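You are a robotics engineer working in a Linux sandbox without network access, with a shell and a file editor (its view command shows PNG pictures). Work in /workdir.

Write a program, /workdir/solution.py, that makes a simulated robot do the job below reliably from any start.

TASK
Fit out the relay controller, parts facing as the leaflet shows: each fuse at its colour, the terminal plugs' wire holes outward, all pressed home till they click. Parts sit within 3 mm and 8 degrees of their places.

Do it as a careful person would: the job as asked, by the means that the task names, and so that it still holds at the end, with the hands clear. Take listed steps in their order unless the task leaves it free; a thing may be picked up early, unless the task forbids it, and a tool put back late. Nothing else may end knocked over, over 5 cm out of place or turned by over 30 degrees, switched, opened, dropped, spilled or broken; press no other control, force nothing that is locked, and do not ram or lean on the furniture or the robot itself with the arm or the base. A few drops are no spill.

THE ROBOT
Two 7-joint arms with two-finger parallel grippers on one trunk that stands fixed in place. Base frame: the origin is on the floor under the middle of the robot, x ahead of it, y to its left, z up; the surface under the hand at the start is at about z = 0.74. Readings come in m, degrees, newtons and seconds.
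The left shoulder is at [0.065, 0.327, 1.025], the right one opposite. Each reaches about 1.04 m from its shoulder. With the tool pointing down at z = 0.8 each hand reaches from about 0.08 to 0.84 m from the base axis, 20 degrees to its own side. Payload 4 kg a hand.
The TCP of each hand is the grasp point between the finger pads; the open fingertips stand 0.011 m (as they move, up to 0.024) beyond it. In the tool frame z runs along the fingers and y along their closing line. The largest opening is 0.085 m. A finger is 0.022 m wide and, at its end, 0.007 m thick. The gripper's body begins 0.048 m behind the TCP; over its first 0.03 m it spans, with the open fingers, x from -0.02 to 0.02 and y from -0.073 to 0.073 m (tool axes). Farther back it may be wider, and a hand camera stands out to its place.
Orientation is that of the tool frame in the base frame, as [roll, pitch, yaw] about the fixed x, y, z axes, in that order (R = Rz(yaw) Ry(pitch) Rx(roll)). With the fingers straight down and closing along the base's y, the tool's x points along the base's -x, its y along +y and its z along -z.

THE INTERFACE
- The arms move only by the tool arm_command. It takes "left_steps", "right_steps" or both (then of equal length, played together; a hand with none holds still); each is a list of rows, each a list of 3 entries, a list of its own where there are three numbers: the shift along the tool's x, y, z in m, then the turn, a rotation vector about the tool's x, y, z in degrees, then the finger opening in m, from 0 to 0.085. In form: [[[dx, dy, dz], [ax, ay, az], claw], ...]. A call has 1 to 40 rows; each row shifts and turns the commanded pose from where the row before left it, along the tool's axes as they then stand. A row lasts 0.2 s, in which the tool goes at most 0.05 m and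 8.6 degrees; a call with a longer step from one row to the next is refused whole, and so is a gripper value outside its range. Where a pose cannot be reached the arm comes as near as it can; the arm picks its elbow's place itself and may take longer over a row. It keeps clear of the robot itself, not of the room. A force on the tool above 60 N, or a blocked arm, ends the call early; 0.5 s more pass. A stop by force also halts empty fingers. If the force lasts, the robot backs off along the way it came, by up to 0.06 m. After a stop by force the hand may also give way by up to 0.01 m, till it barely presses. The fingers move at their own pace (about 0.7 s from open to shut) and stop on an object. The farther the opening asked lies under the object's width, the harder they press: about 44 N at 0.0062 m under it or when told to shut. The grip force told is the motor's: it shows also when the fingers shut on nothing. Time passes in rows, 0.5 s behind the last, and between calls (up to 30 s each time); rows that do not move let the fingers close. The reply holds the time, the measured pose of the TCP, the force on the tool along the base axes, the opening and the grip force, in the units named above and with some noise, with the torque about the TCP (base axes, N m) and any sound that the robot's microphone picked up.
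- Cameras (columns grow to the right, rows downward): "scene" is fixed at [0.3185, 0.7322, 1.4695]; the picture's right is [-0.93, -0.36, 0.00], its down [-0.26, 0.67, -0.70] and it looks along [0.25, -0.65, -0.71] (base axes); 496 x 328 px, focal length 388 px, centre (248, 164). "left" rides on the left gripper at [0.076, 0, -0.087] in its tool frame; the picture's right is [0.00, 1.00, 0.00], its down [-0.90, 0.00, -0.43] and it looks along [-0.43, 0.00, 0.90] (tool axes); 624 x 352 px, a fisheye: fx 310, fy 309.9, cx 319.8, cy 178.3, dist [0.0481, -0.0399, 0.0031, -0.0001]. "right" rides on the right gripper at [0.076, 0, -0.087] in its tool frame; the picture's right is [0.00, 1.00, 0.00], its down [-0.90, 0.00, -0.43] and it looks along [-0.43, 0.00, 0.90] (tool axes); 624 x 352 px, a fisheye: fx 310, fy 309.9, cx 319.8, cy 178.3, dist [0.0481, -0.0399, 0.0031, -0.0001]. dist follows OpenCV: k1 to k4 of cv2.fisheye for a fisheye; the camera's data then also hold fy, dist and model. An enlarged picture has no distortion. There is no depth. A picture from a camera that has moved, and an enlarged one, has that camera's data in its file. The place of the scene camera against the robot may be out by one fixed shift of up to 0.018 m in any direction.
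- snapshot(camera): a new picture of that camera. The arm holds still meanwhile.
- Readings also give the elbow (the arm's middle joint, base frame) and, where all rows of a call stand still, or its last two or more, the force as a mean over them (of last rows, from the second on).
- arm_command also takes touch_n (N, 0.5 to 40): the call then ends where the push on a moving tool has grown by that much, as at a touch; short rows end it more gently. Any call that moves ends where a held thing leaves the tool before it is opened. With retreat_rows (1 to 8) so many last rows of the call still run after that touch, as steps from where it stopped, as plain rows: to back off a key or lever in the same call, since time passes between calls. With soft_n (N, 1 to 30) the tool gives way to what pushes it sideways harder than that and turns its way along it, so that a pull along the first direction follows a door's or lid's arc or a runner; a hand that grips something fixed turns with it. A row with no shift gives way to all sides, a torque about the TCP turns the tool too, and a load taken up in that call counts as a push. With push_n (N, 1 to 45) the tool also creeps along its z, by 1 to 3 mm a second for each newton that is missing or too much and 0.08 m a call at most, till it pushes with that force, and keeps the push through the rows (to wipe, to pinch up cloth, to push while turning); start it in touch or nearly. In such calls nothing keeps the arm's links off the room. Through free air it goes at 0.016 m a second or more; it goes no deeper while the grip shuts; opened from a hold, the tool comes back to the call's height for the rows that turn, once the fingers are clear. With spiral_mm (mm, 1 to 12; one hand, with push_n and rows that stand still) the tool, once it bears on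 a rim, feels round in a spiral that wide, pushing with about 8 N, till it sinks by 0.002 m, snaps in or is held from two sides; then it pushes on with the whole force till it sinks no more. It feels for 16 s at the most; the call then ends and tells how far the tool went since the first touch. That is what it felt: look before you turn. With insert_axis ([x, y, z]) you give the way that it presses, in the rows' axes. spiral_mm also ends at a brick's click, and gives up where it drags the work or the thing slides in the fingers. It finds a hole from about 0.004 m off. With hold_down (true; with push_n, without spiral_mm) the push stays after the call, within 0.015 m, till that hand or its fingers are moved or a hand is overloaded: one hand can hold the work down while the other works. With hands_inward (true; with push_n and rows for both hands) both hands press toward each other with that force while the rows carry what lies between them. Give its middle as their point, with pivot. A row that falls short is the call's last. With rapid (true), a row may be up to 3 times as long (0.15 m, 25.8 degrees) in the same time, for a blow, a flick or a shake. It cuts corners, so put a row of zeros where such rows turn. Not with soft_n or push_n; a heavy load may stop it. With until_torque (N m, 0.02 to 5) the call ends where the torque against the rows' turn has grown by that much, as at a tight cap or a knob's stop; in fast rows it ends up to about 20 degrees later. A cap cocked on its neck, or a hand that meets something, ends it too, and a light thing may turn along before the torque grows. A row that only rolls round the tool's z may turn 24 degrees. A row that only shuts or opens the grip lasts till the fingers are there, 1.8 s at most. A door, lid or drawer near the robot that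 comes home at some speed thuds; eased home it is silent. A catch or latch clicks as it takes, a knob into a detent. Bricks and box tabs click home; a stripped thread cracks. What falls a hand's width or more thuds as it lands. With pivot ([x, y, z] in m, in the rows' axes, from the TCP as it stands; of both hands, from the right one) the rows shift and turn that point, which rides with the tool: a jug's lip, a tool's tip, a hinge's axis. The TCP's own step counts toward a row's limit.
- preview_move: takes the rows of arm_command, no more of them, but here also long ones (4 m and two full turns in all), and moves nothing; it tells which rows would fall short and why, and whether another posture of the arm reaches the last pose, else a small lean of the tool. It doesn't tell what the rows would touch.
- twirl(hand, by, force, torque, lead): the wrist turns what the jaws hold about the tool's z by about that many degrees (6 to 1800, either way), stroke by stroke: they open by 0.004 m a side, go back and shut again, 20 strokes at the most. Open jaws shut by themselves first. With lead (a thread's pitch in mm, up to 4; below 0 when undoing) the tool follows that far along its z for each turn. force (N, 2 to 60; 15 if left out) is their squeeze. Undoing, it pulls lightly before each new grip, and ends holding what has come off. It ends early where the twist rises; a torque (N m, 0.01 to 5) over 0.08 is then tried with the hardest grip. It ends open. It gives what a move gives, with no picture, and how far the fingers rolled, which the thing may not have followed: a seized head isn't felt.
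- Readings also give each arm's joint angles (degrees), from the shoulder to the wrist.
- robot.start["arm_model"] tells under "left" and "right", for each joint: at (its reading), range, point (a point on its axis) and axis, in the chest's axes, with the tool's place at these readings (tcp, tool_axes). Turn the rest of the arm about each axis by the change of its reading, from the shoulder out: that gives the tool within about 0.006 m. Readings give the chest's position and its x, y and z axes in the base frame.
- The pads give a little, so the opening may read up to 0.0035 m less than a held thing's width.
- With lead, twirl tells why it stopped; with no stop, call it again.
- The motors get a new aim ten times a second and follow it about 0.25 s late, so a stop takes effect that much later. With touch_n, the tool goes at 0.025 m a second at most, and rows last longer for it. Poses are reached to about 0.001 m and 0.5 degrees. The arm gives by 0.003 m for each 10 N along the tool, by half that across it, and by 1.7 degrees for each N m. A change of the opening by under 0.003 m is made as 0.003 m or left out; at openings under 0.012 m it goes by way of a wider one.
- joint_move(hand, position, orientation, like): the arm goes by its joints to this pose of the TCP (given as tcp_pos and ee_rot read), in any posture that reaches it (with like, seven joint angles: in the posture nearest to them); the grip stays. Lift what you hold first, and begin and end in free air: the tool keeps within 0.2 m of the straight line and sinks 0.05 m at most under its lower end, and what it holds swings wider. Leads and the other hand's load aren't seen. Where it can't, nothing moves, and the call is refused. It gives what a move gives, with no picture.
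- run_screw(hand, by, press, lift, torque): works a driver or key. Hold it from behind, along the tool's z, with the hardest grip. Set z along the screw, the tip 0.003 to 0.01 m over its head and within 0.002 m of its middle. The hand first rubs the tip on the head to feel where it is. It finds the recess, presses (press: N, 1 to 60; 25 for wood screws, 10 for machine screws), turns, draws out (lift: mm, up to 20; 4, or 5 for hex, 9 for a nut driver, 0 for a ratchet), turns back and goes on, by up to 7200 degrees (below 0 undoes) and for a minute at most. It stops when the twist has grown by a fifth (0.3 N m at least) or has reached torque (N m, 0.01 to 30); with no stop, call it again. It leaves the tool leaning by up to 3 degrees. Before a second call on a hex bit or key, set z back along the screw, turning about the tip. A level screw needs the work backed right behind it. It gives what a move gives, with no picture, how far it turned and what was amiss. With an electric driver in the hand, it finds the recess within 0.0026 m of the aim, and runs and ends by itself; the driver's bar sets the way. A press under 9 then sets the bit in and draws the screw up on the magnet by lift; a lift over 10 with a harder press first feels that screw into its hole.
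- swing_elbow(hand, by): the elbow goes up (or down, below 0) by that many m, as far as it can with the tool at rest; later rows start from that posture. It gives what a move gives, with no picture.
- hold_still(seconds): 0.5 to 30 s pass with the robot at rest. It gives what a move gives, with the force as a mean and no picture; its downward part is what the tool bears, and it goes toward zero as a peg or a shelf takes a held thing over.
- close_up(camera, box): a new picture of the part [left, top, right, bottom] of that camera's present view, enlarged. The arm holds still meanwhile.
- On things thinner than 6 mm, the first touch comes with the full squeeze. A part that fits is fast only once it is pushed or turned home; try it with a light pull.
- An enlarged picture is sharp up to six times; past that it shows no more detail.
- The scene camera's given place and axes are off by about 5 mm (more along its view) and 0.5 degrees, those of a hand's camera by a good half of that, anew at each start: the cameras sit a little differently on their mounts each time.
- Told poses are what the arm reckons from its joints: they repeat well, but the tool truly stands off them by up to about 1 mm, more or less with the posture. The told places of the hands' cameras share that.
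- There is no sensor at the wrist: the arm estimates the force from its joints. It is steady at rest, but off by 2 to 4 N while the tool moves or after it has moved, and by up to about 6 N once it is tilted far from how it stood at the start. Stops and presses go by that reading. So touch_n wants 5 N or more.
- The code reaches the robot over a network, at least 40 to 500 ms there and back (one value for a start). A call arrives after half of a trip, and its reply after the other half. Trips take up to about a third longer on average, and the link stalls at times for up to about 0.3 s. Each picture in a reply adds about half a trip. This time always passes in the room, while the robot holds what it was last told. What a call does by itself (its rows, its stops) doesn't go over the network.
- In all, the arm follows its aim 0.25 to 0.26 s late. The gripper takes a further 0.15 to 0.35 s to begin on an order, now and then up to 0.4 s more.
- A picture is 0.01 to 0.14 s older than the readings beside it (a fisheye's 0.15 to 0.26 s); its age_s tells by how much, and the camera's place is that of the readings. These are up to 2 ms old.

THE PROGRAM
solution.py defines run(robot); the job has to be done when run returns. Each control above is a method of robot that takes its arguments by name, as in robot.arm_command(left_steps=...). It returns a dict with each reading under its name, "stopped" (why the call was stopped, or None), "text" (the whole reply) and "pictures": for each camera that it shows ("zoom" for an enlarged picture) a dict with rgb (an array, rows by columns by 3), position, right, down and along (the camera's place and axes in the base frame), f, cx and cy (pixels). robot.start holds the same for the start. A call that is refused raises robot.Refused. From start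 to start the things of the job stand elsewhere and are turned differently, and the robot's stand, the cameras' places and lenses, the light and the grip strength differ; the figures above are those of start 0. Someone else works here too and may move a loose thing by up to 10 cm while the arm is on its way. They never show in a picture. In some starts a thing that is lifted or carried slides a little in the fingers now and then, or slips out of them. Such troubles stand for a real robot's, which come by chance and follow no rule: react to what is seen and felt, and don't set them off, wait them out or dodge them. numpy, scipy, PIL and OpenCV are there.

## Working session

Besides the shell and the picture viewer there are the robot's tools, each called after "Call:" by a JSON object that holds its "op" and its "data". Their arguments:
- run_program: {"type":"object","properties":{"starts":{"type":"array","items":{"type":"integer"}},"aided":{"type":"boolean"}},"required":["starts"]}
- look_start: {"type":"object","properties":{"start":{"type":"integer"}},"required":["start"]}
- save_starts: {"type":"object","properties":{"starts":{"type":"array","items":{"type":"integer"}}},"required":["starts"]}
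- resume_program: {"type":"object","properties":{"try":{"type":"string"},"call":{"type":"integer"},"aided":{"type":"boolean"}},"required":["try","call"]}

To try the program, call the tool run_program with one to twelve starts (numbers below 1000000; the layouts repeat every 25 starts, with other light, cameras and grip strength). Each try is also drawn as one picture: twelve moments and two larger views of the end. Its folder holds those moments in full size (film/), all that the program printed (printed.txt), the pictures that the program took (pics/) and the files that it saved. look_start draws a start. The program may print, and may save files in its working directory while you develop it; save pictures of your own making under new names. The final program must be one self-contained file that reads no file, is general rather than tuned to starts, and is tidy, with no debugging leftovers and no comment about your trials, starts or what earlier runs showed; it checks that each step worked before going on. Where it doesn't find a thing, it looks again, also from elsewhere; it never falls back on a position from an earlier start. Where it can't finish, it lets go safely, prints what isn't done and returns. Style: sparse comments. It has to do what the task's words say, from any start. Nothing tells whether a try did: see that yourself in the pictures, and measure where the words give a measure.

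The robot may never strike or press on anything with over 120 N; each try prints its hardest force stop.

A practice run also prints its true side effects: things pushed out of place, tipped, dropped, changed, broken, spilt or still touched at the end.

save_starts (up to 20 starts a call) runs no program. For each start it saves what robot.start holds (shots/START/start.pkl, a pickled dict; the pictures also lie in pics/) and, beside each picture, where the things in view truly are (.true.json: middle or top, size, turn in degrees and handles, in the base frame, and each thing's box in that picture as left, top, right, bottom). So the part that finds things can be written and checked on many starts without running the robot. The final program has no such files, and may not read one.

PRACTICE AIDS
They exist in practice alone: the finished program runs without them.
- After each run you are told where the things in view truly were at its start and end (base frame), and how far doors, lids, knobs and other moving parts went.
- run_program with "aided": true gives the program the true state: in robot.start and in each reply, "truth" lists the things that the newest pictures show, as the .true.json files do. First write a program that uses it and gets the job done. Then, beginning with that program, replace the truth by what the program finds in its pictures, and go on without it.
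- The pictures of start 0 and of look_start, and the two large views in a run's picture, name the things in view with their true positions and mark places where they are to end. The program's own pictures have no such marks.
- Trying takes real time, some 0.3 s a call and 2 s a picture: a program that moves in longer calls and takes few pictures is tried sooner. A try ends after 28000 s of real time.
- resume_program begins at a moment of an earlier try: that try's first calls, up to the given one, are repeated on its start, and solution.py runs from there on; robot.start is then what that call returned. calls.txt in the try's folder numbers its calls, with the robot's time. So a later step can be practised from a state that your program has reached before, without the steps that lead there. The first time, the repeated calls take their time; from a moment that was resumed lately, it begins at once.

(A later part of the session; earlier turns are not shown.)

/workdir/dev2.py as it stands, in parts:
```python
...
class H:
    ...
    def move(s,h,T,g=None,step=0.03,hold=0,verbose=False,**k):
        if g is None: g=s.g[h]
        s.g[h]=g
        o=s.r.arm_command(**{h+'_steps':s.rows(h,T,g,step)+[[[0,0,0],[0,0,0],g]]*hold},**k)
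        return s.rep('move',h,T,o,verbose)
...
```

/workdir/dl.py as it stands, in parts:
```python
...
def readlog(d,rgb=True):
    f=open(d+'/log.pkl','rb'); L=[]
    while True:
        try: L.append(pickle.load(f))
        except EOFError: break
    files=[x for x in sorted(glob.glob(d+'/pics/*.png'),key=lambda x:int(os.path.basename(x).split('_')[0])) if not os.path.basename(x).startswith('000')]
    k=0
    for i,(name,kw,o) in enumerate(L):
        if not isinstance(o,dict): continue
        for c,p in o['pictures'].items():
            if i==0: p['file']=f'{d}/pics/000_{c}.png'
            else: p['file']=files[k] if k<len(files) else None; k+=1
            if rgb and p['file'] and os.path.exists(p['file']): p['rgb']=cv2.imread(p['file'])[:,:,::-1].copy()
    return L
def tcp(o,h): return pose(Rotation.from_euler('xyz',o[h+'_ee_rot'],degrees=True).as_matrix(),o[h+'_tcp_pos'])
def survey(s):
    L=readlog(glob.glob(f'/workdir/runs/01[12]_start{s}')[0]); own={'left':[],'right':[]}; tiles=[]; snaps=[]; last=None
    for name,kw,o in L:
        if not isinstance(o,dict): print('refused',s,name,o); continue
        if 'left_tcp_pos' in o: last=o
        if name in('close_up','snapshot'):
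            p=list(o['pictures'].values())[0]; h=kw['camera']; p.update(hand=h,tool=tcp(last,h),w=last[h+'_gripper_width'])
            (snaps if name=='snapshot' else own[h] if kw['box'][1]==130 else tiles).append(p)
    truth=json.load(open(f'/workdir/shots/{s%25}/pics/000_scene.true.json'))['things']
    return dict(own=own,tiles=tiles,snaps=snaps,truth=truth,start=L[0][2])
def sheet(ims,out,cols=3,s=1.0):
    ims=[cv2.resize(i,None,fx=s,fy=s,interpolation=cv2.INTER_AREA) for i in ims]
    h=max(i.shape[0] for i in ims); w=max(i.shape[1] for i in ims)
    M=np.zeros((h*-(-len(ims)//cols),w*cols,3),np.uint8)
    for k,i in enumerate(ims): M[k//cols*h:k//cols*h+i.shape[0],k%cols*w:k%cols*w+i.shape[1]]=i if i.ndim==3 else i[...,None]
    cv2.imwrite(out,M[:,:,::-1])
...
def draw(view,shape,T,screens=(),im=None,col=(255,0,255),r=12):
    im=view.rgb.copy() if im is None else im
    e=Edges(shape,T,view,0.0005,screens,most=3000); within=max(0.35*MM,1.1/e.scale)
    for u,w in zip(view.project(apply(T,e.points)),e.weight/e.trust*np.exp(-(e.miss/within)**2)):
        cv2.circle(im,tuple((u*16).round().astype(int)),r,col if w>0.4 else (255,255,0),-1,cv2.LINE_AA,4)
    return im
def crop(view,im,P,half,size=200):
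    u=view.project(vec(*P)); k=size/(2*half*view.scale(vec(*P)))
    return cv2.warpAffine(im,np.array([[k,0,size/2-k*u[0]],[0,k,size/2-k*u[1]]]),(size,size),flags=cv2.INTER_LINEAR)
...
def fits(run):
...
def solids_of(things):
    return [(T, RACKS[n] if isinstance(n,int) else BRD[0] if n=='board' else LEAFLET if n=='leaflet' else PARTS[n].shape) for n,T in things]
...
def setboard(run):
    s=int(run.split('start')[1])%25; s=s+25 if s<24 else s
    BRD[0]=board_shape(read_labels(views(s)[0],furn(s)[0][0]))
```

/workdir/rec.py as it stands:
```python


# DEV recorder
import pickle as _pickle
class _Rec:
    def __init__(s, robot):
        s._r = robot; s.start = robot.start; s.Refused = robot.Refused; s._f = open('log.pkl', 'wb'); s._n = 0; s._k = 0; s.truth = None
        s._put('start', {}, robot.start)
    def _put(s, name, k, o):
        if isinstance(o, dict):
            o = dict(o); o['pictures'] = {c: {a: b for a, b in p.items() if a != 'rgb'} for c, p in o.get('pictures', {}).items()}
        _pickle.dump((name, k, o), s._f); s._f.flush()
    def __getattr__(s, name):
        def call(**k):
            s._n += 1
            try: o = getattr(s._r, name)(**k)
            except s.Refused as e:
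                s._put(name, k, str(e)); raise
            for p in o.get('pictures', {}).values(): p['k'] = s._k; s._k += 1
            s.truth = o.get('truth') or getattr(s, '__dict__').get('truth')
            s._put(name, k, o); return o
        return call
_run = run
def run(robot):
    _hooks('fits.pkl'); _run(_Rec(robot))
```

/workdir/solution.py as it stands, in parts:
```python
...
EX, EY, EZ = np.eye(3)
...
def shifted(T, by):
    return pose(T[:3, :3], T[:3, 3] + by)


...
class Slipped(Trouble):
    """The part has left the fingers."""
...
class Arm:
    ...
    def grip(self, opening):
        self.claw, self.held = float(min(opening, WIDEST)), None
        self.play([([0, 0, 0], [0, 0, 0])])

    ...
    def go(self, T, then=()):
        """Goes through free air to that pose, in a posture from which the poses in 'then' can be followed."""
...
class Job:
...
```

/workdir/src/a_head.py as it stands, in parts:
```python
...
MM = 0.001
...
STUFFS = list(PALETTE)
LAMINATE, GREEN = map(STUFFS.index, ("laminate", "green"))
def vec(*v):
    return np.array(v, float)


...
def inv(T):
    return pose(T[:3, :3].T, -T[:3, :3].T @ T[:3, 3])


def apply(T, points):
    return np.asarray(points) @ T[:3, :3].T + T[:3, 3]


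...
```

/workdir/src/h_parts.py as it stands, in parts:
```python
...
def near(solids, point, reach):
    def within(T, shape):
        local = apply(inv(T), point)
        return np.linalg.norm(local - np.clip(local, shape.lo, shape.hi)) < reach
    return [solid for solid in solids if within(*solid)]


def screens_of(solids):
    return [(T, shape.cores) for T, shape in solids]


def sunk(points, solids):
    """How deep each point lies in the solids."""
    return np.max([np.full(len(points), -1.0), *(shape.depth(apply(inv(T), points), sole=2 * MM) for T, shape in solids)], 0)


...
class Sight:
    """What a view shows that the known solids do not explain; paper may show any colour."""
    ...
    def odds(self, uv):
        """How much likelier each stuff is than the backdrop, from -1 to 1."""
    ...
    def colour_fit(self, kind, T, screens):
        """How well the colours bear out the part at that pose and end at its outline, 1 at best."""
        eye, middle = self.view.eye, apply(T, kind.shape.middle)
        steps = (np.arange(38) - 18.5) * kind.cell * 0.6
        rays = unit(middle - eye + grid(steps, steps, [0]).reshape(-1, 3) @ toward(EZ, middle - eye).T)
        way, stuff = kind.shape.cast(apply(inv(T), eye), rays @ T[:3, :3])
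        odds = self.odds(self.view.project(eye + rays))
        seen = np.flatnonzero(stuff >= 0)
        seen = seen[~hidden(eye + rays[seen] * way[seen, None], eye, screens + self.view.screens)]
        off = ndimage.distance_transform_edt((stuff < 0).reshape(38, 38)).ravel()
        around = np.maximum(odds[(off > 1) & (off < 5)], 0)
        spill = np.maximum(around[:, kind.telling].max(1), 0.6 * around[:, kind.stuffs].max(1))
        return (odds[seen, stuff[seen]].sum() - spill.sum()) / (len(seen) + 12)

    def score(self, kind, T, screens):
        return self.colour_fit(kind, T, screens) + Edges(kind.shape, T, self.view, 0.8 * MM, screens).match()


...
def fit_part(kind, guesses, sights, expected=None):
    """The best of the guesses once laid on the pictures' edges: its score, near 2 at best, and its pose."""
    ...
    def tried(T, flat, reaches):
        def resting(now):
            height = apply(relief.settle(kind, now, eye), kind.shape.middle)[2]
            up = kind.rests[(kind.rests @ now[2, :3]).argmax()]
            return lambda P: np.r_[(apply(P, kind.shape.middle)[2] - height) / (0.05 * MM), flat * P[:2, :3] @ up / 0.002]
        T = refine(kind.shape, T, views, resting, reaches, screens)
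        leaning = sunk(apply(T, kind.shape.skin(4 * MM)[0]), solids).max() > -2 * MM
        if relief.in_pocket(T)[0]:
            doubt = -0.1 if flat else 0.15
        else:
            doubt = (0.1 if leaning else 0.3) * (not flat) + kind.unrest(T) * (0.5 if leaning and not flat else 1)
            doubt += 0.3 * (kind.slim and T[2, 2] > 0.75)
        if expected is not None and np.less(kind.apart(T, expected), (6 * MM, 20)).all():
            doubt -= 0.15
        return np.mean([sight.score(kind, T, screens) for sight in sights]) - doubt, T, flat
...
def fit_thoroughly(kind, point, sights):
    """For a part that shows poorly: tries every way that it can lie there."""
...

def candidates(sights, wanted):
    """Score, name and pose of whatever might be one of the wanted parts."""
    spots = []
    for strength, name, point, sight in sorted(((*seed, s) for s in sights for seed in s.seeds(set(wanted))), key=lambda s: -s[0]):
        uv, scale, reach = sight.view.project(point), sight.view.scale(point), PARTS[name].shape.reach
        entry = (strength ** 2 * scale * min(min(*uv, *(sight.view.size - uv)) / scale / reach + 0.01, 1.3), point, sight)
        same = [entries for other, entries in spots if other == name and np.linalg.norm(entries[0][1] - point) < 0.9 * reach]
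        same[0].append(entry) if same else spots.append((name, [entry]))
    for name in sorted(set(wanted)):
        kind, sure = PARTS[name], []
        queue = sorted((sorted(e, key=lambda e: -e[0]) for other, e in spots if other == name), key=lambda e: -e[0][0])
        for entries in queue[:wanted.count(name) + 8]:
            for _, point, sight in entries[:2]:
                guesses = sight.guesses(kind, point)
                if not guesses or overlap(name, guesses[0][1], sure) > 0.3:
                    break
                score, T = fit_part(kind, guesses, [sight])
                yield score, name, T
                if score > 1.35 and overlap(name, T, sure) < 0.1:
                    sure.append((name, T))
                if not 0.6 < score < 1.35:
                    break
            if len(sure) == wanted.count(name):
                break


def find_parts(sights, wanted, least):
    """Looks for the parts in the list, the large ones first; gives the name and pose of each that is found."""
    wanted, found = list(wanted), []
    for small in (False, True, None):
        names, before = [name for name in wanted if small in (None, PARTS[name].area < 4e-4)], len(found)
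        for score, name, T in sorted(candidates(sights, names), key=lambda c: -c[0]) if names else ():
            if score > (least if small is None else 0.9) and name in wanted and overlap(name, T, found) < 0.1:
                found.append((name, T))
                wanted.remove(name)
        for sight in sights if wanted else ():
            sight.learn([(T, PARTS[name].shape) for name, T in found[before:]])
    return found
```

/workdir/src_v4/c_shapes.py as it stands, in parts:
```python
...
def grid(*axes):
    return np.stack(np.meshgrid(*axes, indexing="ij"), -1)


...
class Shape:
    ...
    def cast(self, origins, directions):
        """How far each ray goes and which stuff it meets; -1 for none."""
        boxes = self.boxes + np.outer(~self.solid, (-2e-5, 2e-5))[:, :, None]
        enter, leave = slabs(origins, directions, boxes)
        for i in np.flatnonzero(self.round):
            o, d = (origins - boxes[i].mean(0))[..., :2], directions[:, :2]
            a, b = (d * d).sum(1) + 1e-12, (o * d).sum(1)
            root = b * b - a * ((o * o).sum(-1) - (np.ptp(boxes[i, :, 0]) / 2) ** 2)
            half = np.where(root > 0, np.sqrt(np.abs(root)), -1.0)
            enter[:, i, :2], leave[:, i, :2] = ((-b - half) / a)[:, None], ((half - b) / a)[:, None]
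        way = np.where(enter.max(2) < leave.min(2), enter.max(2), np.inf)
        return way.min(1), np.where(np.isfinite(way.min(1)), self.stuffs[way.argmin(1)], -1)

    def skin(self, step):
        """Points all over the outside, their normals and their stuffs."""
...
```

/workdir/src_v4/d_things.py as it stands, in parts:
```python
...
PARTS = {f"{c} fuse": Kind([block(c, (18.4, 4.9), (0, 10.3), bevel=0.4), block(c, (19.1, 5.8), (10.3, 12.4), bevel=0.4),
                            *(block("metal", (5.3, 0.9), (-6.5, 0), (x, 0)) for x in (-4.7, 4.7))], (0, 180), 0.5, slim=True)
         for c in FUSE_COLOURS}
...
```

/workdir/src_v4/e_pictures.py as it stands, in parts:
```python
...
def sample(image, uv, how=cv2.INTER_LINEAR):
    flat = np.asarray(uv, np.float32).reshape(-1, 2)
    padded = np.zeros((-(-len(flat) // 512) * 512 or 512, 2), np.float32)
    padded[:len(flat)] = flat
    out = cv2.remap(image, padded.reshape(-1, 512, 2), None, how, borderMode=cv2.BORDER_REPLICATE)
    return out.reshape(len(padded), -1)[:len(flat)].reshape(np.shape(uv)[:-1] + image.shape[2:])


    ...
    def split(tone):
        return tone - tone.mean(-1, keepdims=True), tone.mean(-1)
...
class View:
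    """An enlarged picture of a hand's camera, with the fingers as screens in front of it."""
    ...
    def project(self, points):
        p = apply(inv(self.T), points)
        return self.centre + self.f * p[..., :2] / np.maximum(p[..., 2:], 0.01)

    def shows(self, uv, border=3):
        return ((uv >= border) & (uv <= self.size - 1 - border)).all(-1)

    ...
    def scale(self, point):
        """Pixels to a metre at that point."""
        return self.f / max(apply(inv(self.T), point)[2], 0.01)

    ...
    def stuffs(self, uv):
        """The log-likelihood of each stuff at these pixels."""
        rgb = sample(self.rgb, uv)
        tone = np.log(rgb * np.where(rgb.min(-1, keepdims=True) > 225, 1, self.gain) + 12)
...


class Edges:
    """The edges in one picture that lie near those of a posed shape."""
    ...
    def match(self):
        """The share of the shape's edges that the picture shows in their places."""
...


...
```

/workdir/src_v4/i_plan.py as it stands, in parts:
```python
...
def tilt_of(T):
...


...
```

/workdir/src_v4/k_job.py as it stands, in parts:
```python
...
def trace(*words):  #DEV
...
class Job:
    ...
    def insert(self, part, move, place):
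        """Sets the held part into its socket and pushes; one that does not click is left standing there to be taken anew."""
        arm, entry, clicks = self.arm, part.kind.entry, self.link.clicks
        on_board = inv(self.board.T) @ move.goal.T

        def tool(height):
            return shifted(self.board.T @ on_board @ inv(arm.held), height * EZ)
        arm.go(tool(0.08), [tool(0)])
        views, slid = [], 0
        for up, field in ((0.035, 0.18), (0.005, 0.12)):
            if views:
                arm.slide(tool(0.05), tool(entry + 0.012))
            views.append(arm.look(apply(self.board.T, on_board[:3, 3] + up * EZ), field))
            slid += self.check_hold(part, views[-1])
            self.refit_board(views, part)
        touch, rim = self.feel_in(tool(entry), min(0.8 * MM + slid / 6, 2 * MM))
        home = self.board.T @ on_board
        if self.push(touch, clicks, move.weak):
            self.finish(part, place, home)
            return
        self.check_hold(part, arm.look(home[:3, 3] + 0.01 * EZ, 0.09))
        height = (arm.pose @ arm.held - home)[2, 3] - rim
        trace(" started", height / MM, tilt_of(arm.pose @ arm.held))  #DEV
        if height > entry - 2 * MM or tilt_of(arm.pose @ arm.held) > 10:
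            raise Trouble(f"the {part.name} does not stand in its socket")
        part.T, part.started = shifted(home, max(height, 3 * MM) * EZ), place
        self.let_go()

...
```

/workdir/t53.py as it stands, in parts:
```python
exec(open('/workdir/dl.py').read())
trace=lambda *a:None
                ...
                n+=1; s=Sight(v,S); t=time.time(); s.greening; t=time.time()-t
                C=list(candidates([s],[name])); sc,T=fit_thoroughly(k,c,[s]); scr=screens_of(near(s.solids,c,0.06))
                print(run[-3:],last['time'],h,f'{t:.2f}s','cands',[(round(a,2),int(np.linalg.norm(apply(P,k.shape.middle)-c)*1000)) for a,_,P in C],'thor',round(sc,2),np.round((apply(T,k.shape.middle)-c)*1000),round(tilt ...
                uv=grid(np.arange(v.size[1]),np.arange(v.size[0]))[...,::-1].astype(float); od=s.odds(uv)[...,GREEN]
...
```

View /workdir/v/a.png

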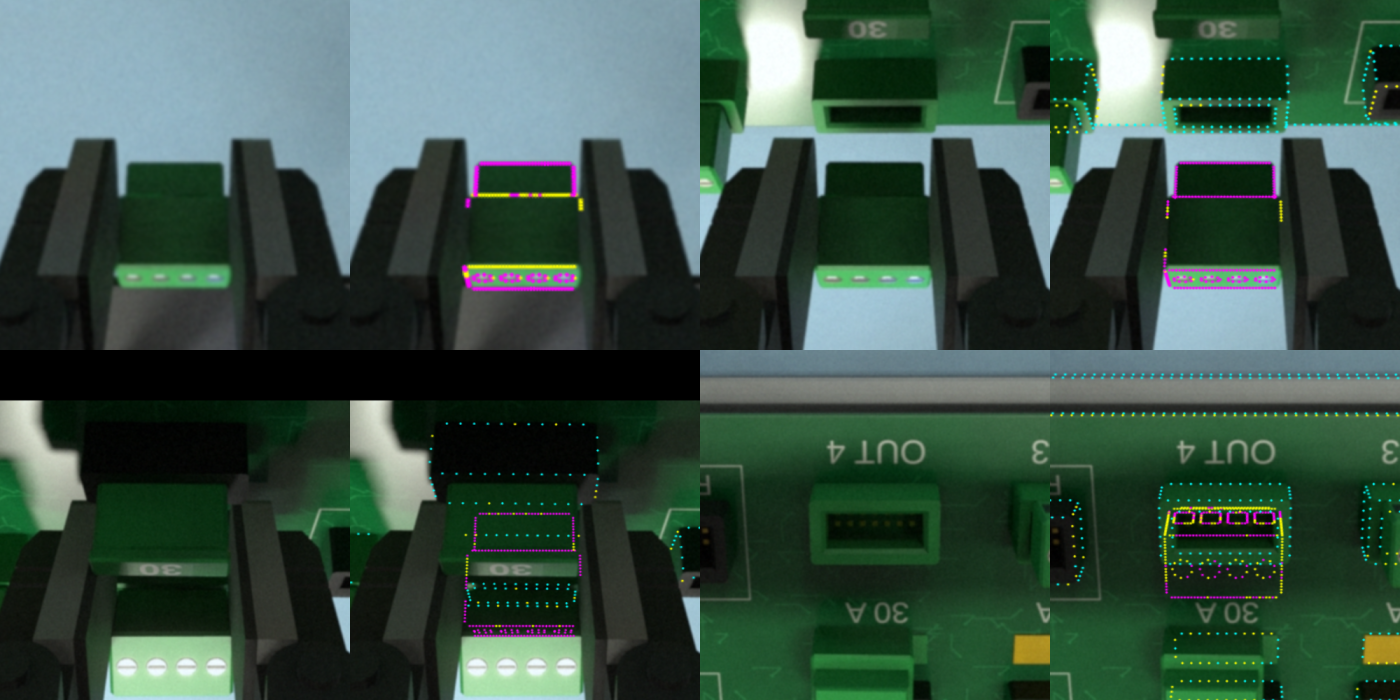

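```bash
cd /workdir && cat > t54.py <<'E'
import glob,re,collections,numpy as np
D=collections.defaultdict(list); H=[]
for f in sorted(glob.glob('runs/0[34]*/trace.txt')):
    L=open(f).read().splitlines(); name=None
    for i,l in enumerate(L):
        m=re.match(r'\s*[\d.]+ (.*?) (->|press) ',l)
        if m: name=m.group(1)
        if ' shown ' in l:
            w=l.split(); nxt=L[i+1] if i+1<len(L) else ''
            D[name.split()[-1] if 'green' not in name else name,'HOME' if 'HOME' in nxt else 'other'].append((float(w[2]),float(w[3]),f[5:-10],w[0]))
        if ' started ' in l: H.append((f[5:-10],name,l.split()[0],l.split()[2:],[x.strip()[7:45] for x in L[i+1:i+25] if 'TROUBLE' in x or 'HOME' in x][:1]))
for k,v in sorted(D.items()):
    a=np.array([x[:2] for x in v]); s=a.sum(1)
    print(k,len(v),'col',np.percentile(a[:,0],[0,2,50]).round(2),'edge',np.percentile(a[:,1],[0,2,50]).round(2),'sum',np.percentile(s,[0,2,50]).round(2),[(round(v[i][0],2),v[i][1],*v[i][2:]) for i in np.argsort(s)[:2]])
for h in H: print(*h)
E
python t54.py | cut -c1-230
```

```text
('fuse', 'HOME') 123 col [0.16 0.17 0.73] edge [0.42 0.45 0.68] sum [0.58 0.65 1.38] [(0.16, 0.42, '041_start1', '709.6'), (0.17, 0.45, '042_start13', '360.2')]
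('fuse', 'other') 16 col [0.36 0.37 0.56] edge [0.4  0.44 0.78] sum [0.85 0.87 1.36] [(0.45, 0.4, '042_start12', '131.5'), (0.41, 0.53, '046_start157', '227.3')]
('green fuse', 'HOME') 40 col [-0.24 -0.23  0.09] edge [0.42 0.42 0.66] sum [0.39 0.43 0.7 ] [(-0.03, 0.42, '046_start151', '651.0'), (0.03, 0.42, '046_start159', '484.0')]
('green fuse', 'other') 7 col [-0.23 -0.21  0.17] edge [0.73 0.73 0.81] sum [0.5  0.53 0.92] [(-0.23, 0.73, '047_start165', '723.1'), (-0.06, 0.81, '045_start124', '709.9')]
('knob', 'HOME') 41 col [0.   0.01 0.14] edge [0.37 0.37 0.46] sum [0.41 0.44 0.65] [(0.02, 0.39, '046_start157', '1446.5'), (0.0, 0.45, '043_start22', '1290.0')]
('module', 'HOME') 119 col [0.25 0.34 0.59] edge [0.13 0.29 0.52] sum [0.52 0.71 1.1 ] [(0.39, 0.13, '047_start182', '1106.2'), (0.38, 0.3, '041_start6', '1021.4')]
('module', 'other') 5 col [-0.71 -0.7  -0.54] edge [0.11 0.11 0.17] sum [-0.57 -0.55 -0.3 ] [(-0.71, 0.14, '045_start119', '3504.9'), (-0.56, 0.17, '045_start119', '3300.2')]
('plug', 'HOME') 163 col [-0.11 -0.08  0.05] edge [0.2  0.24 0.51] sum [0.19 0.24 0.58] [(-0.01, 0.2, '032_start7', '856.9'), (-0.0, 0.23, '047_start165', '800.1')]
('plug', 'other') 1 col [-0.17 -0.17 -0.17] edge [0.26 0.26 0.26] sum [0.09 0.09 0.09] [(-0.17, 0.26, '047_start153', '830.6')]
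('relay', 'HOME') 163 col [0.4  0.44 0.71] edge [0.17 0.23 0.5 ] sum [0.85 0.89 1.16] [(0.54, 0.31, '041_start3', '1356.1'), (0.66, 0.2, '043_start18', '1215.3')]
('relay', 'other') 5 col [0.53 0.53 0.58] edge [0.14 0.14 0.19] sum [0.67 0.67 0.77] [(0.53, 0.14, '043_start18', '926.4'), (0.58, 0.17, '041_start3', '1155.6')]
041_start3 blue fuse 190.3 ['3.15', '1.37'] ['HOME blue fuse']
041_start3 relay 1135.0 ['3.09', '1.65'] [' HOME relay']
041_start6 blue fuse 267.8 ['3.4', '1.34'] ['HOME blue fuse']
042_start11 yellow fuse 365.2 ['2.53', '1.54'] ['HOME yellow fuse']
042_start12 red fuse 122.8 ['0.72', '1.33'] ['ROUBLE Trouble the red fuse does not c']
042_start13 green fuse 542.0 ['1.99', '1.05'] ['HOME green fuse']
043_start17 yellow fuse 407.5 ['3.65', '1.73'] ['HOME yellow fuse']
043_start18 blue fuse 189.5 ['3.58', '1.34'] ['HOME blue fuse']
043_start18 relay 904.3 ['3.11', '1.34'] ['HOME relay']
043_start21 blue fuse 294.8 ['3.06', '0.95'] ['HOME blue fuse']
043_start22 green fuse 367.3 ['4.04', '1.48'] ['HOME green fuse']
044_start105 blue fuse 261.9 ['4.09', '1.16'] ['HOME blue fuse']
044_start105 yellow fuse 368.4 ['3.73', '1.68'] ['HOME yellow fuse']
044_start115 green fuse 484.7 ['3.25', '1.18'] ['HOME green fuse']
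044_start124 green fuse 1083.1 ['2.88', '1.15'] [' HOME green fuse']
045_start110 yellow fuse 429.5 ['3.34', '1.14'] ['HOME yellow fuse']
045_start114 yellow fuse 518.7 ['3.4', '1.69'] ['HOME yellow fuse']
045_start119 display module 2815.5 ['0.57', '21.58'] ['TROUBLE Trouble the display module doe']
045_start119 display module 2967.7 ['-5.8', '0.71'] ['TROUBLE Trouble the fingers did not cl']
045_start119 control module 3285.8 ['-2.3', '2.47'] ['TROUBLE Trouble the control module doe']
045_start119 control module 3489.4 ['-3.91', '1.81'] ['TROUBLE Trouble the control module doe']
045_start119 display module 5310.8 ['5.62', '9.9'] ['TROUBLE Trouble the display module doe']
045_start119 display module 5769.5 ['5.67', '1.18'] ['TROUBLE Trouble the display module doe']
045_start119 display module 6472.6 ['5.56', '9.51'] ['TROUBLE Trouble the radio module is no']
045_start124 green fuse 697.3 ['2.35', '1.74'] ['HOME green fuse']
046_start149 blue fuse 256.4 ['3.2', '1.47'] ['HOME blue fuse']
046_start149 green fuse 435.7 ['2.91', '1.47'] ['HOME green fuse']
046_start150 relay 1509.5 ['1.96', '1.67'] [' HOME relay']
046_start157 blue fuse 208.7 ['3.38', '1.5'] ['HOME blue fuse']
047_start153 plug 812.6 ['-5.69', '7.56'] ['ROUBLE Trouble the fingers did not clo']
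047_start153 relay 1379.2 ['3.05', '1.42'] [' HOME relay']
047_start156 blue fuse 294.0 ['3.78', '0.8'] ['HOME blue fuse']
047_start165 green fuse 709.7 ['3.46', '1.56'] ['HOME green fuse']
047_start173 red fuse 139.4 ['3.76', '1.27'] ['HOME red fuse']
047_start182 blue fuse 214.1 ['3.71', '1.4'] ['HOME blue fuse']
047_start182 relay 1226.0 ['1.66', '0.99'] [' HOME relay']
```

```bash
cd /workdir && python - <<'E'
p='src/h_parts.py'; s=open(p).read()
s=s.replace('''        return self.colour_fit(kind, T, screens) + Edges(kind.shape, T, self.view, 0.8 * MM, screens).match()
''','''        colours = self.colour_fit(kind, T, screens)
        # Of a green part on the laminate only the top tells, so that counts for more.
        if kind.telling == [GREEN] and sample(self.masks[LAMINATE], self.view.project(apply(T, kind.shape.middle)) / 2):
            colours += np.clip(1.5 * colours, 0, 0.25)
        return colours + Edges(kind.shape, T, self.view, 0.8 * MM, screens).match()
''')
s=s.replace('''        leaning = sunk(apply(T, kind.shape.skin(4 * MM)[0]), solids).max() > -2 * MM
''','''        skin = apply(T, kind.shape.skin(4 * MM)[0])
        leaning = sunk(skin[skin[:, 2] > skin[:, 2].min() + 2.5 * MM], solids).max() > -2 * MM
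''')
open(p,'w').write(s)
p='src/k_job.py'; s=open(p).read()
s=s.replace("if height > entry - 2 * MM or tilt_of(arm.pose @ arm.held) > 10:","if not -2 * MM < height < entry - 2 * MM or tilt_of(arm.pose @ arm.held) > 5:")
open(p,'w').write(s)
E
sed -i "s/(round(a,2),int/(round(float(a),2),int/" t53.py; python t53.py
```

```text
153 830.6 right 0.01s cands [(0.74, 55), (0.61, 3)] thor 0.96 [-1.  0.  4.] 153 col 0.16
153 844.6 right 0.01s cands [(0.93, 1)] thor 0.86 [0. 0. 0.] 176 col 0.15
153 844.6 right 0.01s cands [(0.96, 2)] thor 0.88 [ 1. -0. -0.] 176 col 0.16
153 856.6 right 0.01s cands [(0.33, 23), (0.6, 3)] thor 0.86 [-2.  0.  0.] 173 col 0.06
153 871.2 right 0.01s cands [(0.98, 0)] thor 0.98 [ 1.  0. -0.] 180 col 0.16
153 874.5 right 0.01s cands [(0.57, 2)] thor 0.78 [ 1. -0. -0.] 180 col 0.08
153 877.6 right 0.01s cands [(0.96, 0)] thor 0.96 [ 0. -0. -0.] 176 col 0.18
153 877.6 right 0.01s cands [(0.93, 0), (0.57, 34)] thor 0.92 [ 0. -0. -0.] 177 col 0.16
153 880.8 right 0.01s cands [(0.6, 11)] thor 0.79 [ 1. -0. -0.] 180 col 0.07
173 952.4 right 0.01s cands [(1.16, 0)] thor 1.17 [-0.  1.  0.] 180 col 0.37
173 956.7 right 0.01s cands [(0.8, 2)] thor 0.87 [ 2. -2.  1.] 83 col 0.39
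173 960.7 right 0.01s cands [(0.62, 2)] thor 0.8 [1. 2. 2.] 148 col 0.21
173 960.7 right 0.01s cands [(0.82, 3)] thor 0.94 [ 0. -2.  4.] 119 col 0.3
173 1044.5 right 0.01s cands [(1.17, 1)] thor 1.11 [-1.  1.  0.] 180 col 0.54
173 1074.8 right 0.01s cands [(0.43, 1)] thor 0.73 [-2.  4.  3.] 119 col 0.25
173 1079.3 right 0.01s cands [(0.18, 8)] thor 0.25 [-1.  0.  0.] 88 col -0.22
173 1134.3 left 0.01s cands [(0.79, 10)] thor 0.89 [ 0. -2.  0.] 88 col 0.21
173 1139.0 left 0.01s cands [(0.77, 7)] thor 0.73 [1. 2. 2.] 44 col 0.33
```

View /workdir/v/a.png

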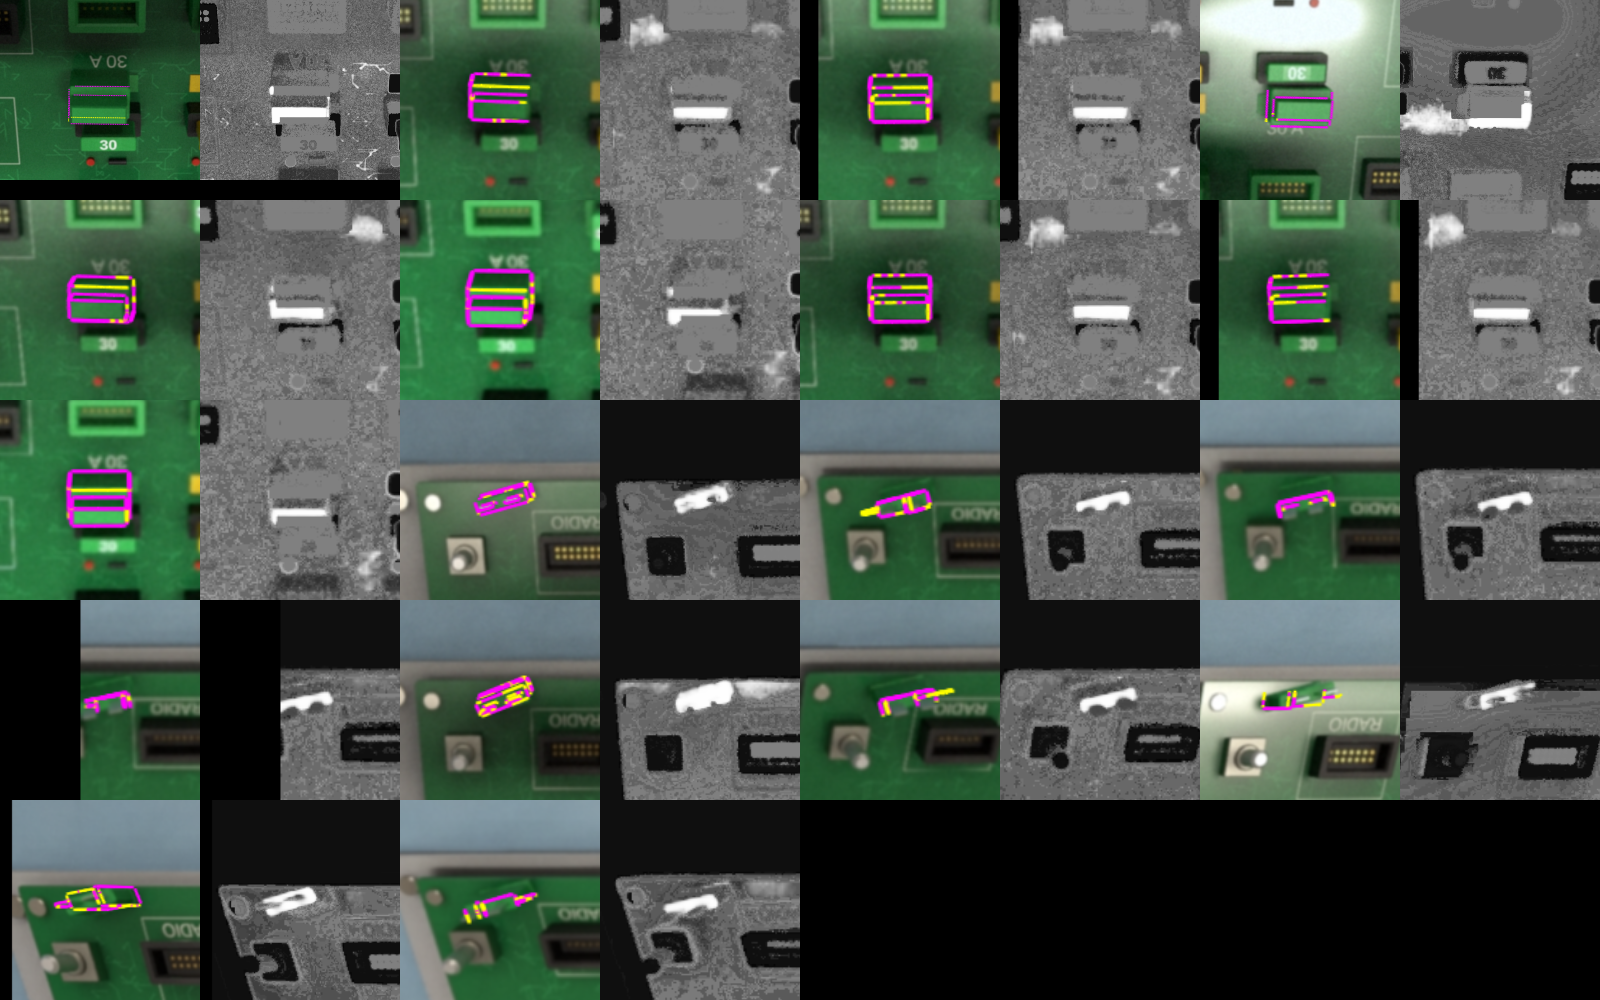

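```bash
cd /workdir && cat > t55.py <<'E'
exec(open('/workdir/dl.py').read())
trace=lambda *a:None
ims=[]
for run,name,c,t0,t1 in (('047_start173','green fuse',vec(0.54,-0.113,0.762),946,1140),):
    setboard(run); L=readlog('runs/'+run,False); F=fits(run); k=PARTS[name]
    f=[f for f in F if f['t']<t0+30][-1]; S=solids_of(f['things'])
    ref={}
    for g in F:
        if g['what']=='locate':
            r=g['views'][0]; h='left' if any(np.allclose(tcp(o,'left')[:3,3],r['args'][2][:3,3]) for n,kw,o in L if isinstance(o,dict) and 'left_tcp_pos' in o and abs(o['time']-g['t'])<12) else 'right'
            ref[h]=r['args'][:2]
    n=0; T0=None
    for nm,kw,o in L:
        if not isinstance(o,dict): continue
        if 'left_tcp_pos' in o: last=o
        if nm=='close_up' and t0<last['time']<t1:
            h=kw['camera']; p=o['pictures']['zoom']; p['rgb']=cv2.imread(p['file'])[:,:,::-1].copy()
            v=View(p,*ref.get(h,(np.zeros(3),np.ones(3))),tcp(last,h),last[h+'_gripper_width'])
            if v.shows(v.project(c),10) and n<9:
                n+=1; s=Sight(v,S); scr=screens_of(near(s.solids,c,0.06))
                if T0 is None: T0=fit_thoroughly(k,c,[s])[1]
                sc,T=fit_part(k,[(0,T0,True)],[s])
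                print(last['time'],round(sc,2),round(tilt_of(T)),'col',round(s.colour_fit(k,T,scr),2),'edge',round(Edges(k.shape,T,v,0.8*MM,scr).match(),2),'px/mm',round(v.scale(c)/1000,1))
                uv=grid(np.arange(v.size[1]),np.arange(v.size[0]))[...,::-1].astype(float); od=s.odds(uv)
                if n in(1,2,3,5,6,8): ims+=[crop(v,x,c,0.02,200) for x in (v.rgb,draw(v,k.shape,T,scr,r=5),*(np.dstack([(od[...,j]*127+128).astype(np.uint8)]*3) for j in (GREEN,STUFFS.index('metal'))))]
sheet(ims,'v/a.png',8)
E
python t55.py
```

```text
952.4 1.17 180 col 0.36 edge 0.73 px/mm 2.1
956.7 0.43 180 col 0.04 edge 0.53 px/mm 1.8
960.7 0.41 180 col -0.07 edge 0.67 px/mm 1.7
960.7 0.47 180 col -0.05 edge 0.7 px/mm 1.7
1044.5 1.18 180 col 0.58 edge 0.53 px/mm 2.0
1074.8 0.48 180 col -0.02 edge 0.69 px/mm 1.8
1079.3 0.25 180 col -0.21 edge 0.64 px/mm 2.2
1134.3 0.51 180 col 0.08 edge 0.49 px/mm 2.3
1139.0 0.07 180 col -0.15 edge 0.4 px/mm 1.8
```

View /workdir/v/a.png

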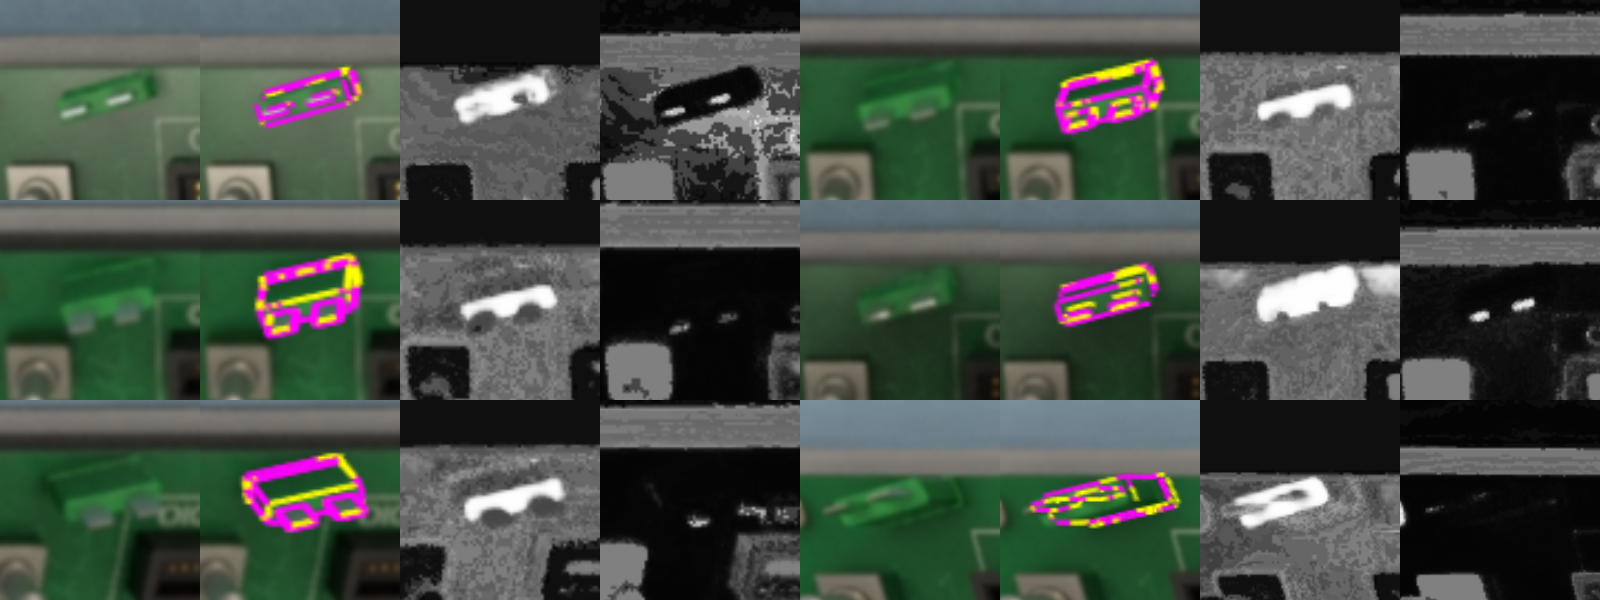

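```bash
cd /workdir && python - <<'E'
p='src/h_parts.py'; s=open(p).read()
s=s.replace('''        colours = self.colour_fit(kind, T, screens)
        # Of a green part on the laminate only the top tells, so that counts for more.
        if kind.telling == [GREEN] and sample(self.masks[LAMINATE], self.view.project(apply(T, kind.shape.middle)) / 2):
            colours += np.clip(1.5 * colours, 0, 0.25)
        return colours + Edges(kind.shape, T, self.view, 0.8 * MM, screens).match()
''','''        return self.colour_fit(kind, T, screens) + Edges(kind.shape, T, self.view, 0.8 * MM, screens).match()
''')
s=s.replace('''        way, stuff = kind.shape.cast(apply(inv(T), eye), rays @ T[:3, :3])
        odds = self.odds(self.view.project(eye + rays))
''','''        way, stuff, face = kind.shape.cast(apply(inv(T), eye), rays @ T[:3, :3])
        uv = self.view.project(eye + rays)
        odds, weights = self.odds(uv), np.ones(len(uv))
        if GREEN in kind.telling:
            # Before the board, only the upward faces of a green part stand out.
            laminate, green = (sample(self.masks[k], uv / 2) > 0 for k in (LAMINATE, GREEN))
            weights[laminate & (green | (np.abs(T[2, face]) < 0.7))] = 0.2
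''')
s=s.replace("return (odds[seen, stuff[seen]].sum() - spill.sum()) / (len(seen) + 12)","return (odds[seen, stuff[seen]] @ weights[seen] - spill.sum()) / (weights[seen].sum() + 12)")
open(p,'w').write(s)
p='src/c_shapes.py'; s=open(p).read()
s=s.replace('''"""How far each ray goes and which stuff it meets; -1 for none."""''','''"""How far each ray goes, which stuff it meets (-1 for none), and to which axis the face there is square."""''')
s=s.replace('''        return way.min(1), np.where(np.isfinite(way.min(1)), self.stuffs[way.argmin(1)], -1)
''','''        first = np.arange(len(way)), way.argmin(1)
        return way[first], np.where(np.isfinite(way[first]), self.stuffs[first[1]], -1), enter[first].argmax(1)
''')
open(p,'w').write(s)
E
grep -n "cast(" src/*.py | cut -c1-150; python t53.py; python t55.py
```

```text
src/c_shapes.py:111:    def cast(self, origins, directions):
src/d_things.py:48:        met = np.array([self.shape.cast(self.shape.middle + rays @ F.T, np.tile(F[:, 2], (len(rays), 1)))[1] for F in frames])
src/h_parts.py:134:        way, stuff, face = kind.shape.cast(apply(inv(T), eye), rays @ T[:3, :3])
src/h_parts.py:159:        drops = [shape.cast(apply(inv(T), sky), np.tile(-T[2, :3], (len(sky), 1)))[0] for T, shape in solids]
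153 830.6 right 0.01s cands [(0.42, 56), (0.72, 3)] thor 0.97 [-0. -0. -1.] 180 col 0.36
153 844.6 right 0.01s cands [(0.89, 1)] thor 0.86 [0. 0. 0.] 176 col 0.38
153 844.6 right 0.01s cands [(0.93, 2)] thor 0.86 [ 1. -0. -0.] 176 col 0.38
153 856.6 right 0.01s cands [(0.22, 23), (0.53, 3)] thor 0.84 [-2.  0.  0.] 173 col 0.13
153 871.2 right 0.01s cands [(0.94, 0)] thor 0.95 [ 1.  0. -0.] 180 col 0.37
153 874.5 right 0.01s cands [(0.64, 2)] thor 0.89 [ 1. -0. -0.] 180 col 0.31
153 877.6 right 0.01s cands [(0.97, 0)] thor 0.97 [ 0. -0. -0.] 176 col 0.44
153 877.6 right 0.01s cands [(0.92, 0), (0.38, 34)] thor 0.92 [ 0. -0. -0.] 177 col 0.39
153 880.8 right 0.01s cands [(0.45, 14)] thor 0.89 [ 1. -0. -0.] 180 col 0.29
173 952.4 right 0.01s cands [(0.95, 0)] thor 0.95 [-0.  1.  0.] 180 col 0.4
173 956.7 right 0.01s cands [(0.46, 1)] thor 0.66 [0. 1. 0.] 180 col 0.31
173 960.7 right 0.01s cands [(0.22, 2)] thor 0.66 [0. 1. 0.] 180 col 0.18
173 960.7 right 0.01s cands [(0.47, 3)] thor 0.74 [ 0. -2.  4.] 119 col 0.35
173 1044.5 right 0.01s cands [(0.97, 1)] thor 0.88 [-1.  1.  0.] 180 col 0.56
173 1074.8 right 0.01s cands [(0.13, 1)] thor 0.74 [-1.  2.  0.] 180 col 0.24
173 1079.3 right 0.01s cands [(0.2, 8)] thor 0.14 [ 1.  3. -7.] 87 col -0.11
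173 1134.3 left 0.01s cands [(0.53, 0)] thor 0.65 [ 0. -2.  0.] 88 col 0.22
173 1139.0 left 0.01s cands [(0.41, 7)] thor 0.47 [ 1. -1.  0.] 180 col 0.18
952.4 0.95 180 col 0.4 edge 0.73 px/mm 2.1
956.7 0.63 180 col 0.29 edge 0.53 px/mm 1.8
960.7 0.67 180 col 0.19 edge 0.67 px/mm 1.7
960.7 0.73 180 col 0.21 edge 0.7 px/mm 1.7
1044.5 0.98 180 col 0.63 edge 0.53 px/mm 2.0
1074.8 0.74 180 col 0.23 edge 0.69 px/mm 1.8
1079.3 0.24 180 col -0.22 edge 0.64 px/mm 2.2
1134.3 0.59 180 col 0.28 edge 0.49 px/mm 2.3
1139.0 0.3 180 col 0.07 edge 0.4 px/mm 1.8
```

```bash
cd /workdir && python - <<'E'
p='src/h_parts.py'; s=open(p).read()
s=s.replace('''            weights[laminate & (green | (np.abs(T[2, face]) < 0.7))] = 0.2
''','''            weights[laminate & (green | (np.abs(T[2, face]) < 0.7))] = 0.2
            odds[laminate, GREEN] = np.maximum(odds[laminate, GREEN], 1.4 * odds[laminate, GREEN])
''')
s=s.replace('''def candidates(sights, wanted):''','''def candidates(sights, wanted, thorough=False):''')
s=s.replace('''        for entries in queue[:wanted.count(name) + 8]:
''','''        for rank, entries in enumerate(queue[:wanted.count(name) + 8]):
''')
s=s.replace('''                score, T = fit_part(kind, guesses, [sight])
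''','''                score, T = fit_thoroughly(kind, point, [sight]) if thorough and rank < 3 else fit_part(kind, guesses, [sight])
''')
s=s.replace("sorted(candidates(sights, names), key","sorted(candidates(sights, names, small is None), key")
open(p,'w').write(s)
E
sed -i 's/C=list(candidates(\[s\],\[name\]))/C=list(candidates([s],[name],True))/' t53.py; time python t53.py
```

```text
153 830.6 right 0.01s cands [(0.73, 56), (0.93, 4)] thor 1.14 [-0. -0. -1.] 180 col 0.54
153 844.6 right 0.01s cands [(1.08, 1)] thor 1.03 [0. 0. 0.] 176 col 0.55
153 844.6 right 0.01s cands [(1.11, 1)] thor 1.02 [ 1. -0. -0.] 176 col 0.54
153 856.6 right 0.01s cands [(0.35, 23), (0.69, 3)] thor 1.03 [-2.  0.  0.] 173 col 0.33
153 871.2 right 0.01s cands [(1.11, 0)] thor 1.12 [ 1.  0. -0.] 180 col 0.53
153 874.5 right 0.01s cands [(0.77, 2)] thor 1.03 [ 1. -0. -0.] 180 col 0.45
153 877.6 right 0.01s cands [(1.16, 0)] thor 1.16 [ 0. -0. -0.] 176 col 0.63
153 877.6 right 0.01s cands [(1.09, 0), (0.5, 33)] thor 1.09 [ 0. -0. -0.] 177 col 0.56
153 880.8 right 0.01s cands [(0.79, 2)] thor 1.02 [ 1. -0. -0.] 180 col 0.42
173 952.4 right 0.01s cands [(1.15, 0)] thor 1.15 [-0.  1.  0.] 180 col 0.6
173 956.7 right 0.01s cands [(0.82, 1)] thor 0.84 [0. 1. 0.] 180 col 0.49
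173 960.7 right 0.01s cands [(0.82, 1)] thor 0.81 [0. 1. 0.] 180 col 0.33
173 960.7 right 0.01s cands [(0.93, 4)] thor 0.92 [ 0. -2.  4.] 119 col 0.53
173 1044.5 right 0.01s cands [(1.22, 1)] thor 1.14 [-2.  2.  0.] 0 col 1.05
173 1074.8 right 0.01s cands [(0.89, 1)] thor 0.89 [-1.  2.  0.] 180 col 0.39
173 1079.3 right 0.01s cands [(0.37, 1)] thor 0.21 [-1.  0.  0.] 88 col -0.25
173 1134.3 left 0.01s cands [(0.71, 0)] thor 0.78 [ 0. -2.  0.] 88 col 0.35
173 1139.0 left 0.01s cands [(0.75, 2)] thor 0.62 [-2.  1.  0.] 0 col 0.5
real	2m1.116s
user	2m5.261s
sys	0m0.616s
```

```bash
cd /workdir && cat mk.sh && cat > x11.py <<'E'


_insert = Job.insert
def _dropping(job, part, move, place):
    rng = job.__dict__.setdefault('rng', np.random.default_rng(int(job.board.T[0, 3] * 1e5)))
    if not getattr(place, 'dropped', 0) and rng.random() < (1 if GREEN in part.kind.telling else 0.3):
        place.dropped = 1; arm = job.arm
        T = move.goal.T @ inv(arm.held); c = apply(job.board.T, vec(rng.uniform(-.12, .12), rng.uniform(-.075, .075), 0))
        T = shifted(T, (c - move.goal.T[:3, 3]) * (1, 1, 0) + 0.085 * EZ)
        arm.go(T); arm.grip(arm.opening + 0.012); arm.call("hold_still", seconds=1.0)
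        trace("TESTDROP", part.name, c)
        raise Slipped("test drop")
    return _insert(job, part, move, place)
Job.insert = _dropping
E
cat src/*.py hooks.py x11.py rec.py > solution.py; cat sm.sh
```

```text
cd /workdir && cat src/*.py hooks.py rec.py > solution.py && python3 -m py_compile solution.py && wc -l solution.py
# sm.sh run... : short summary
for r in "$@"; do d=$(ls -d runs/${r}*); for e in $d; do echo "== $e $(tail -1 $e/printed.txt | cut -c1-100) HOME $(grep -c HOME $e/trace.txt) moves $(grep -c -- '->' $e/trace.txt) pecks $(grep -c 'peck 12' $e/trace.txt) end $(tail -1 $e/trace.txt | cut -c1-7)"; grep -E "TROUBLE|NO WAY|REFUSED|SURVEY|other plan|gone|started|shove|Traceback" $e/trace.txt | grep -v "SURVEY 6 16 missing \[\]" | cut -c1-100; done; done
```

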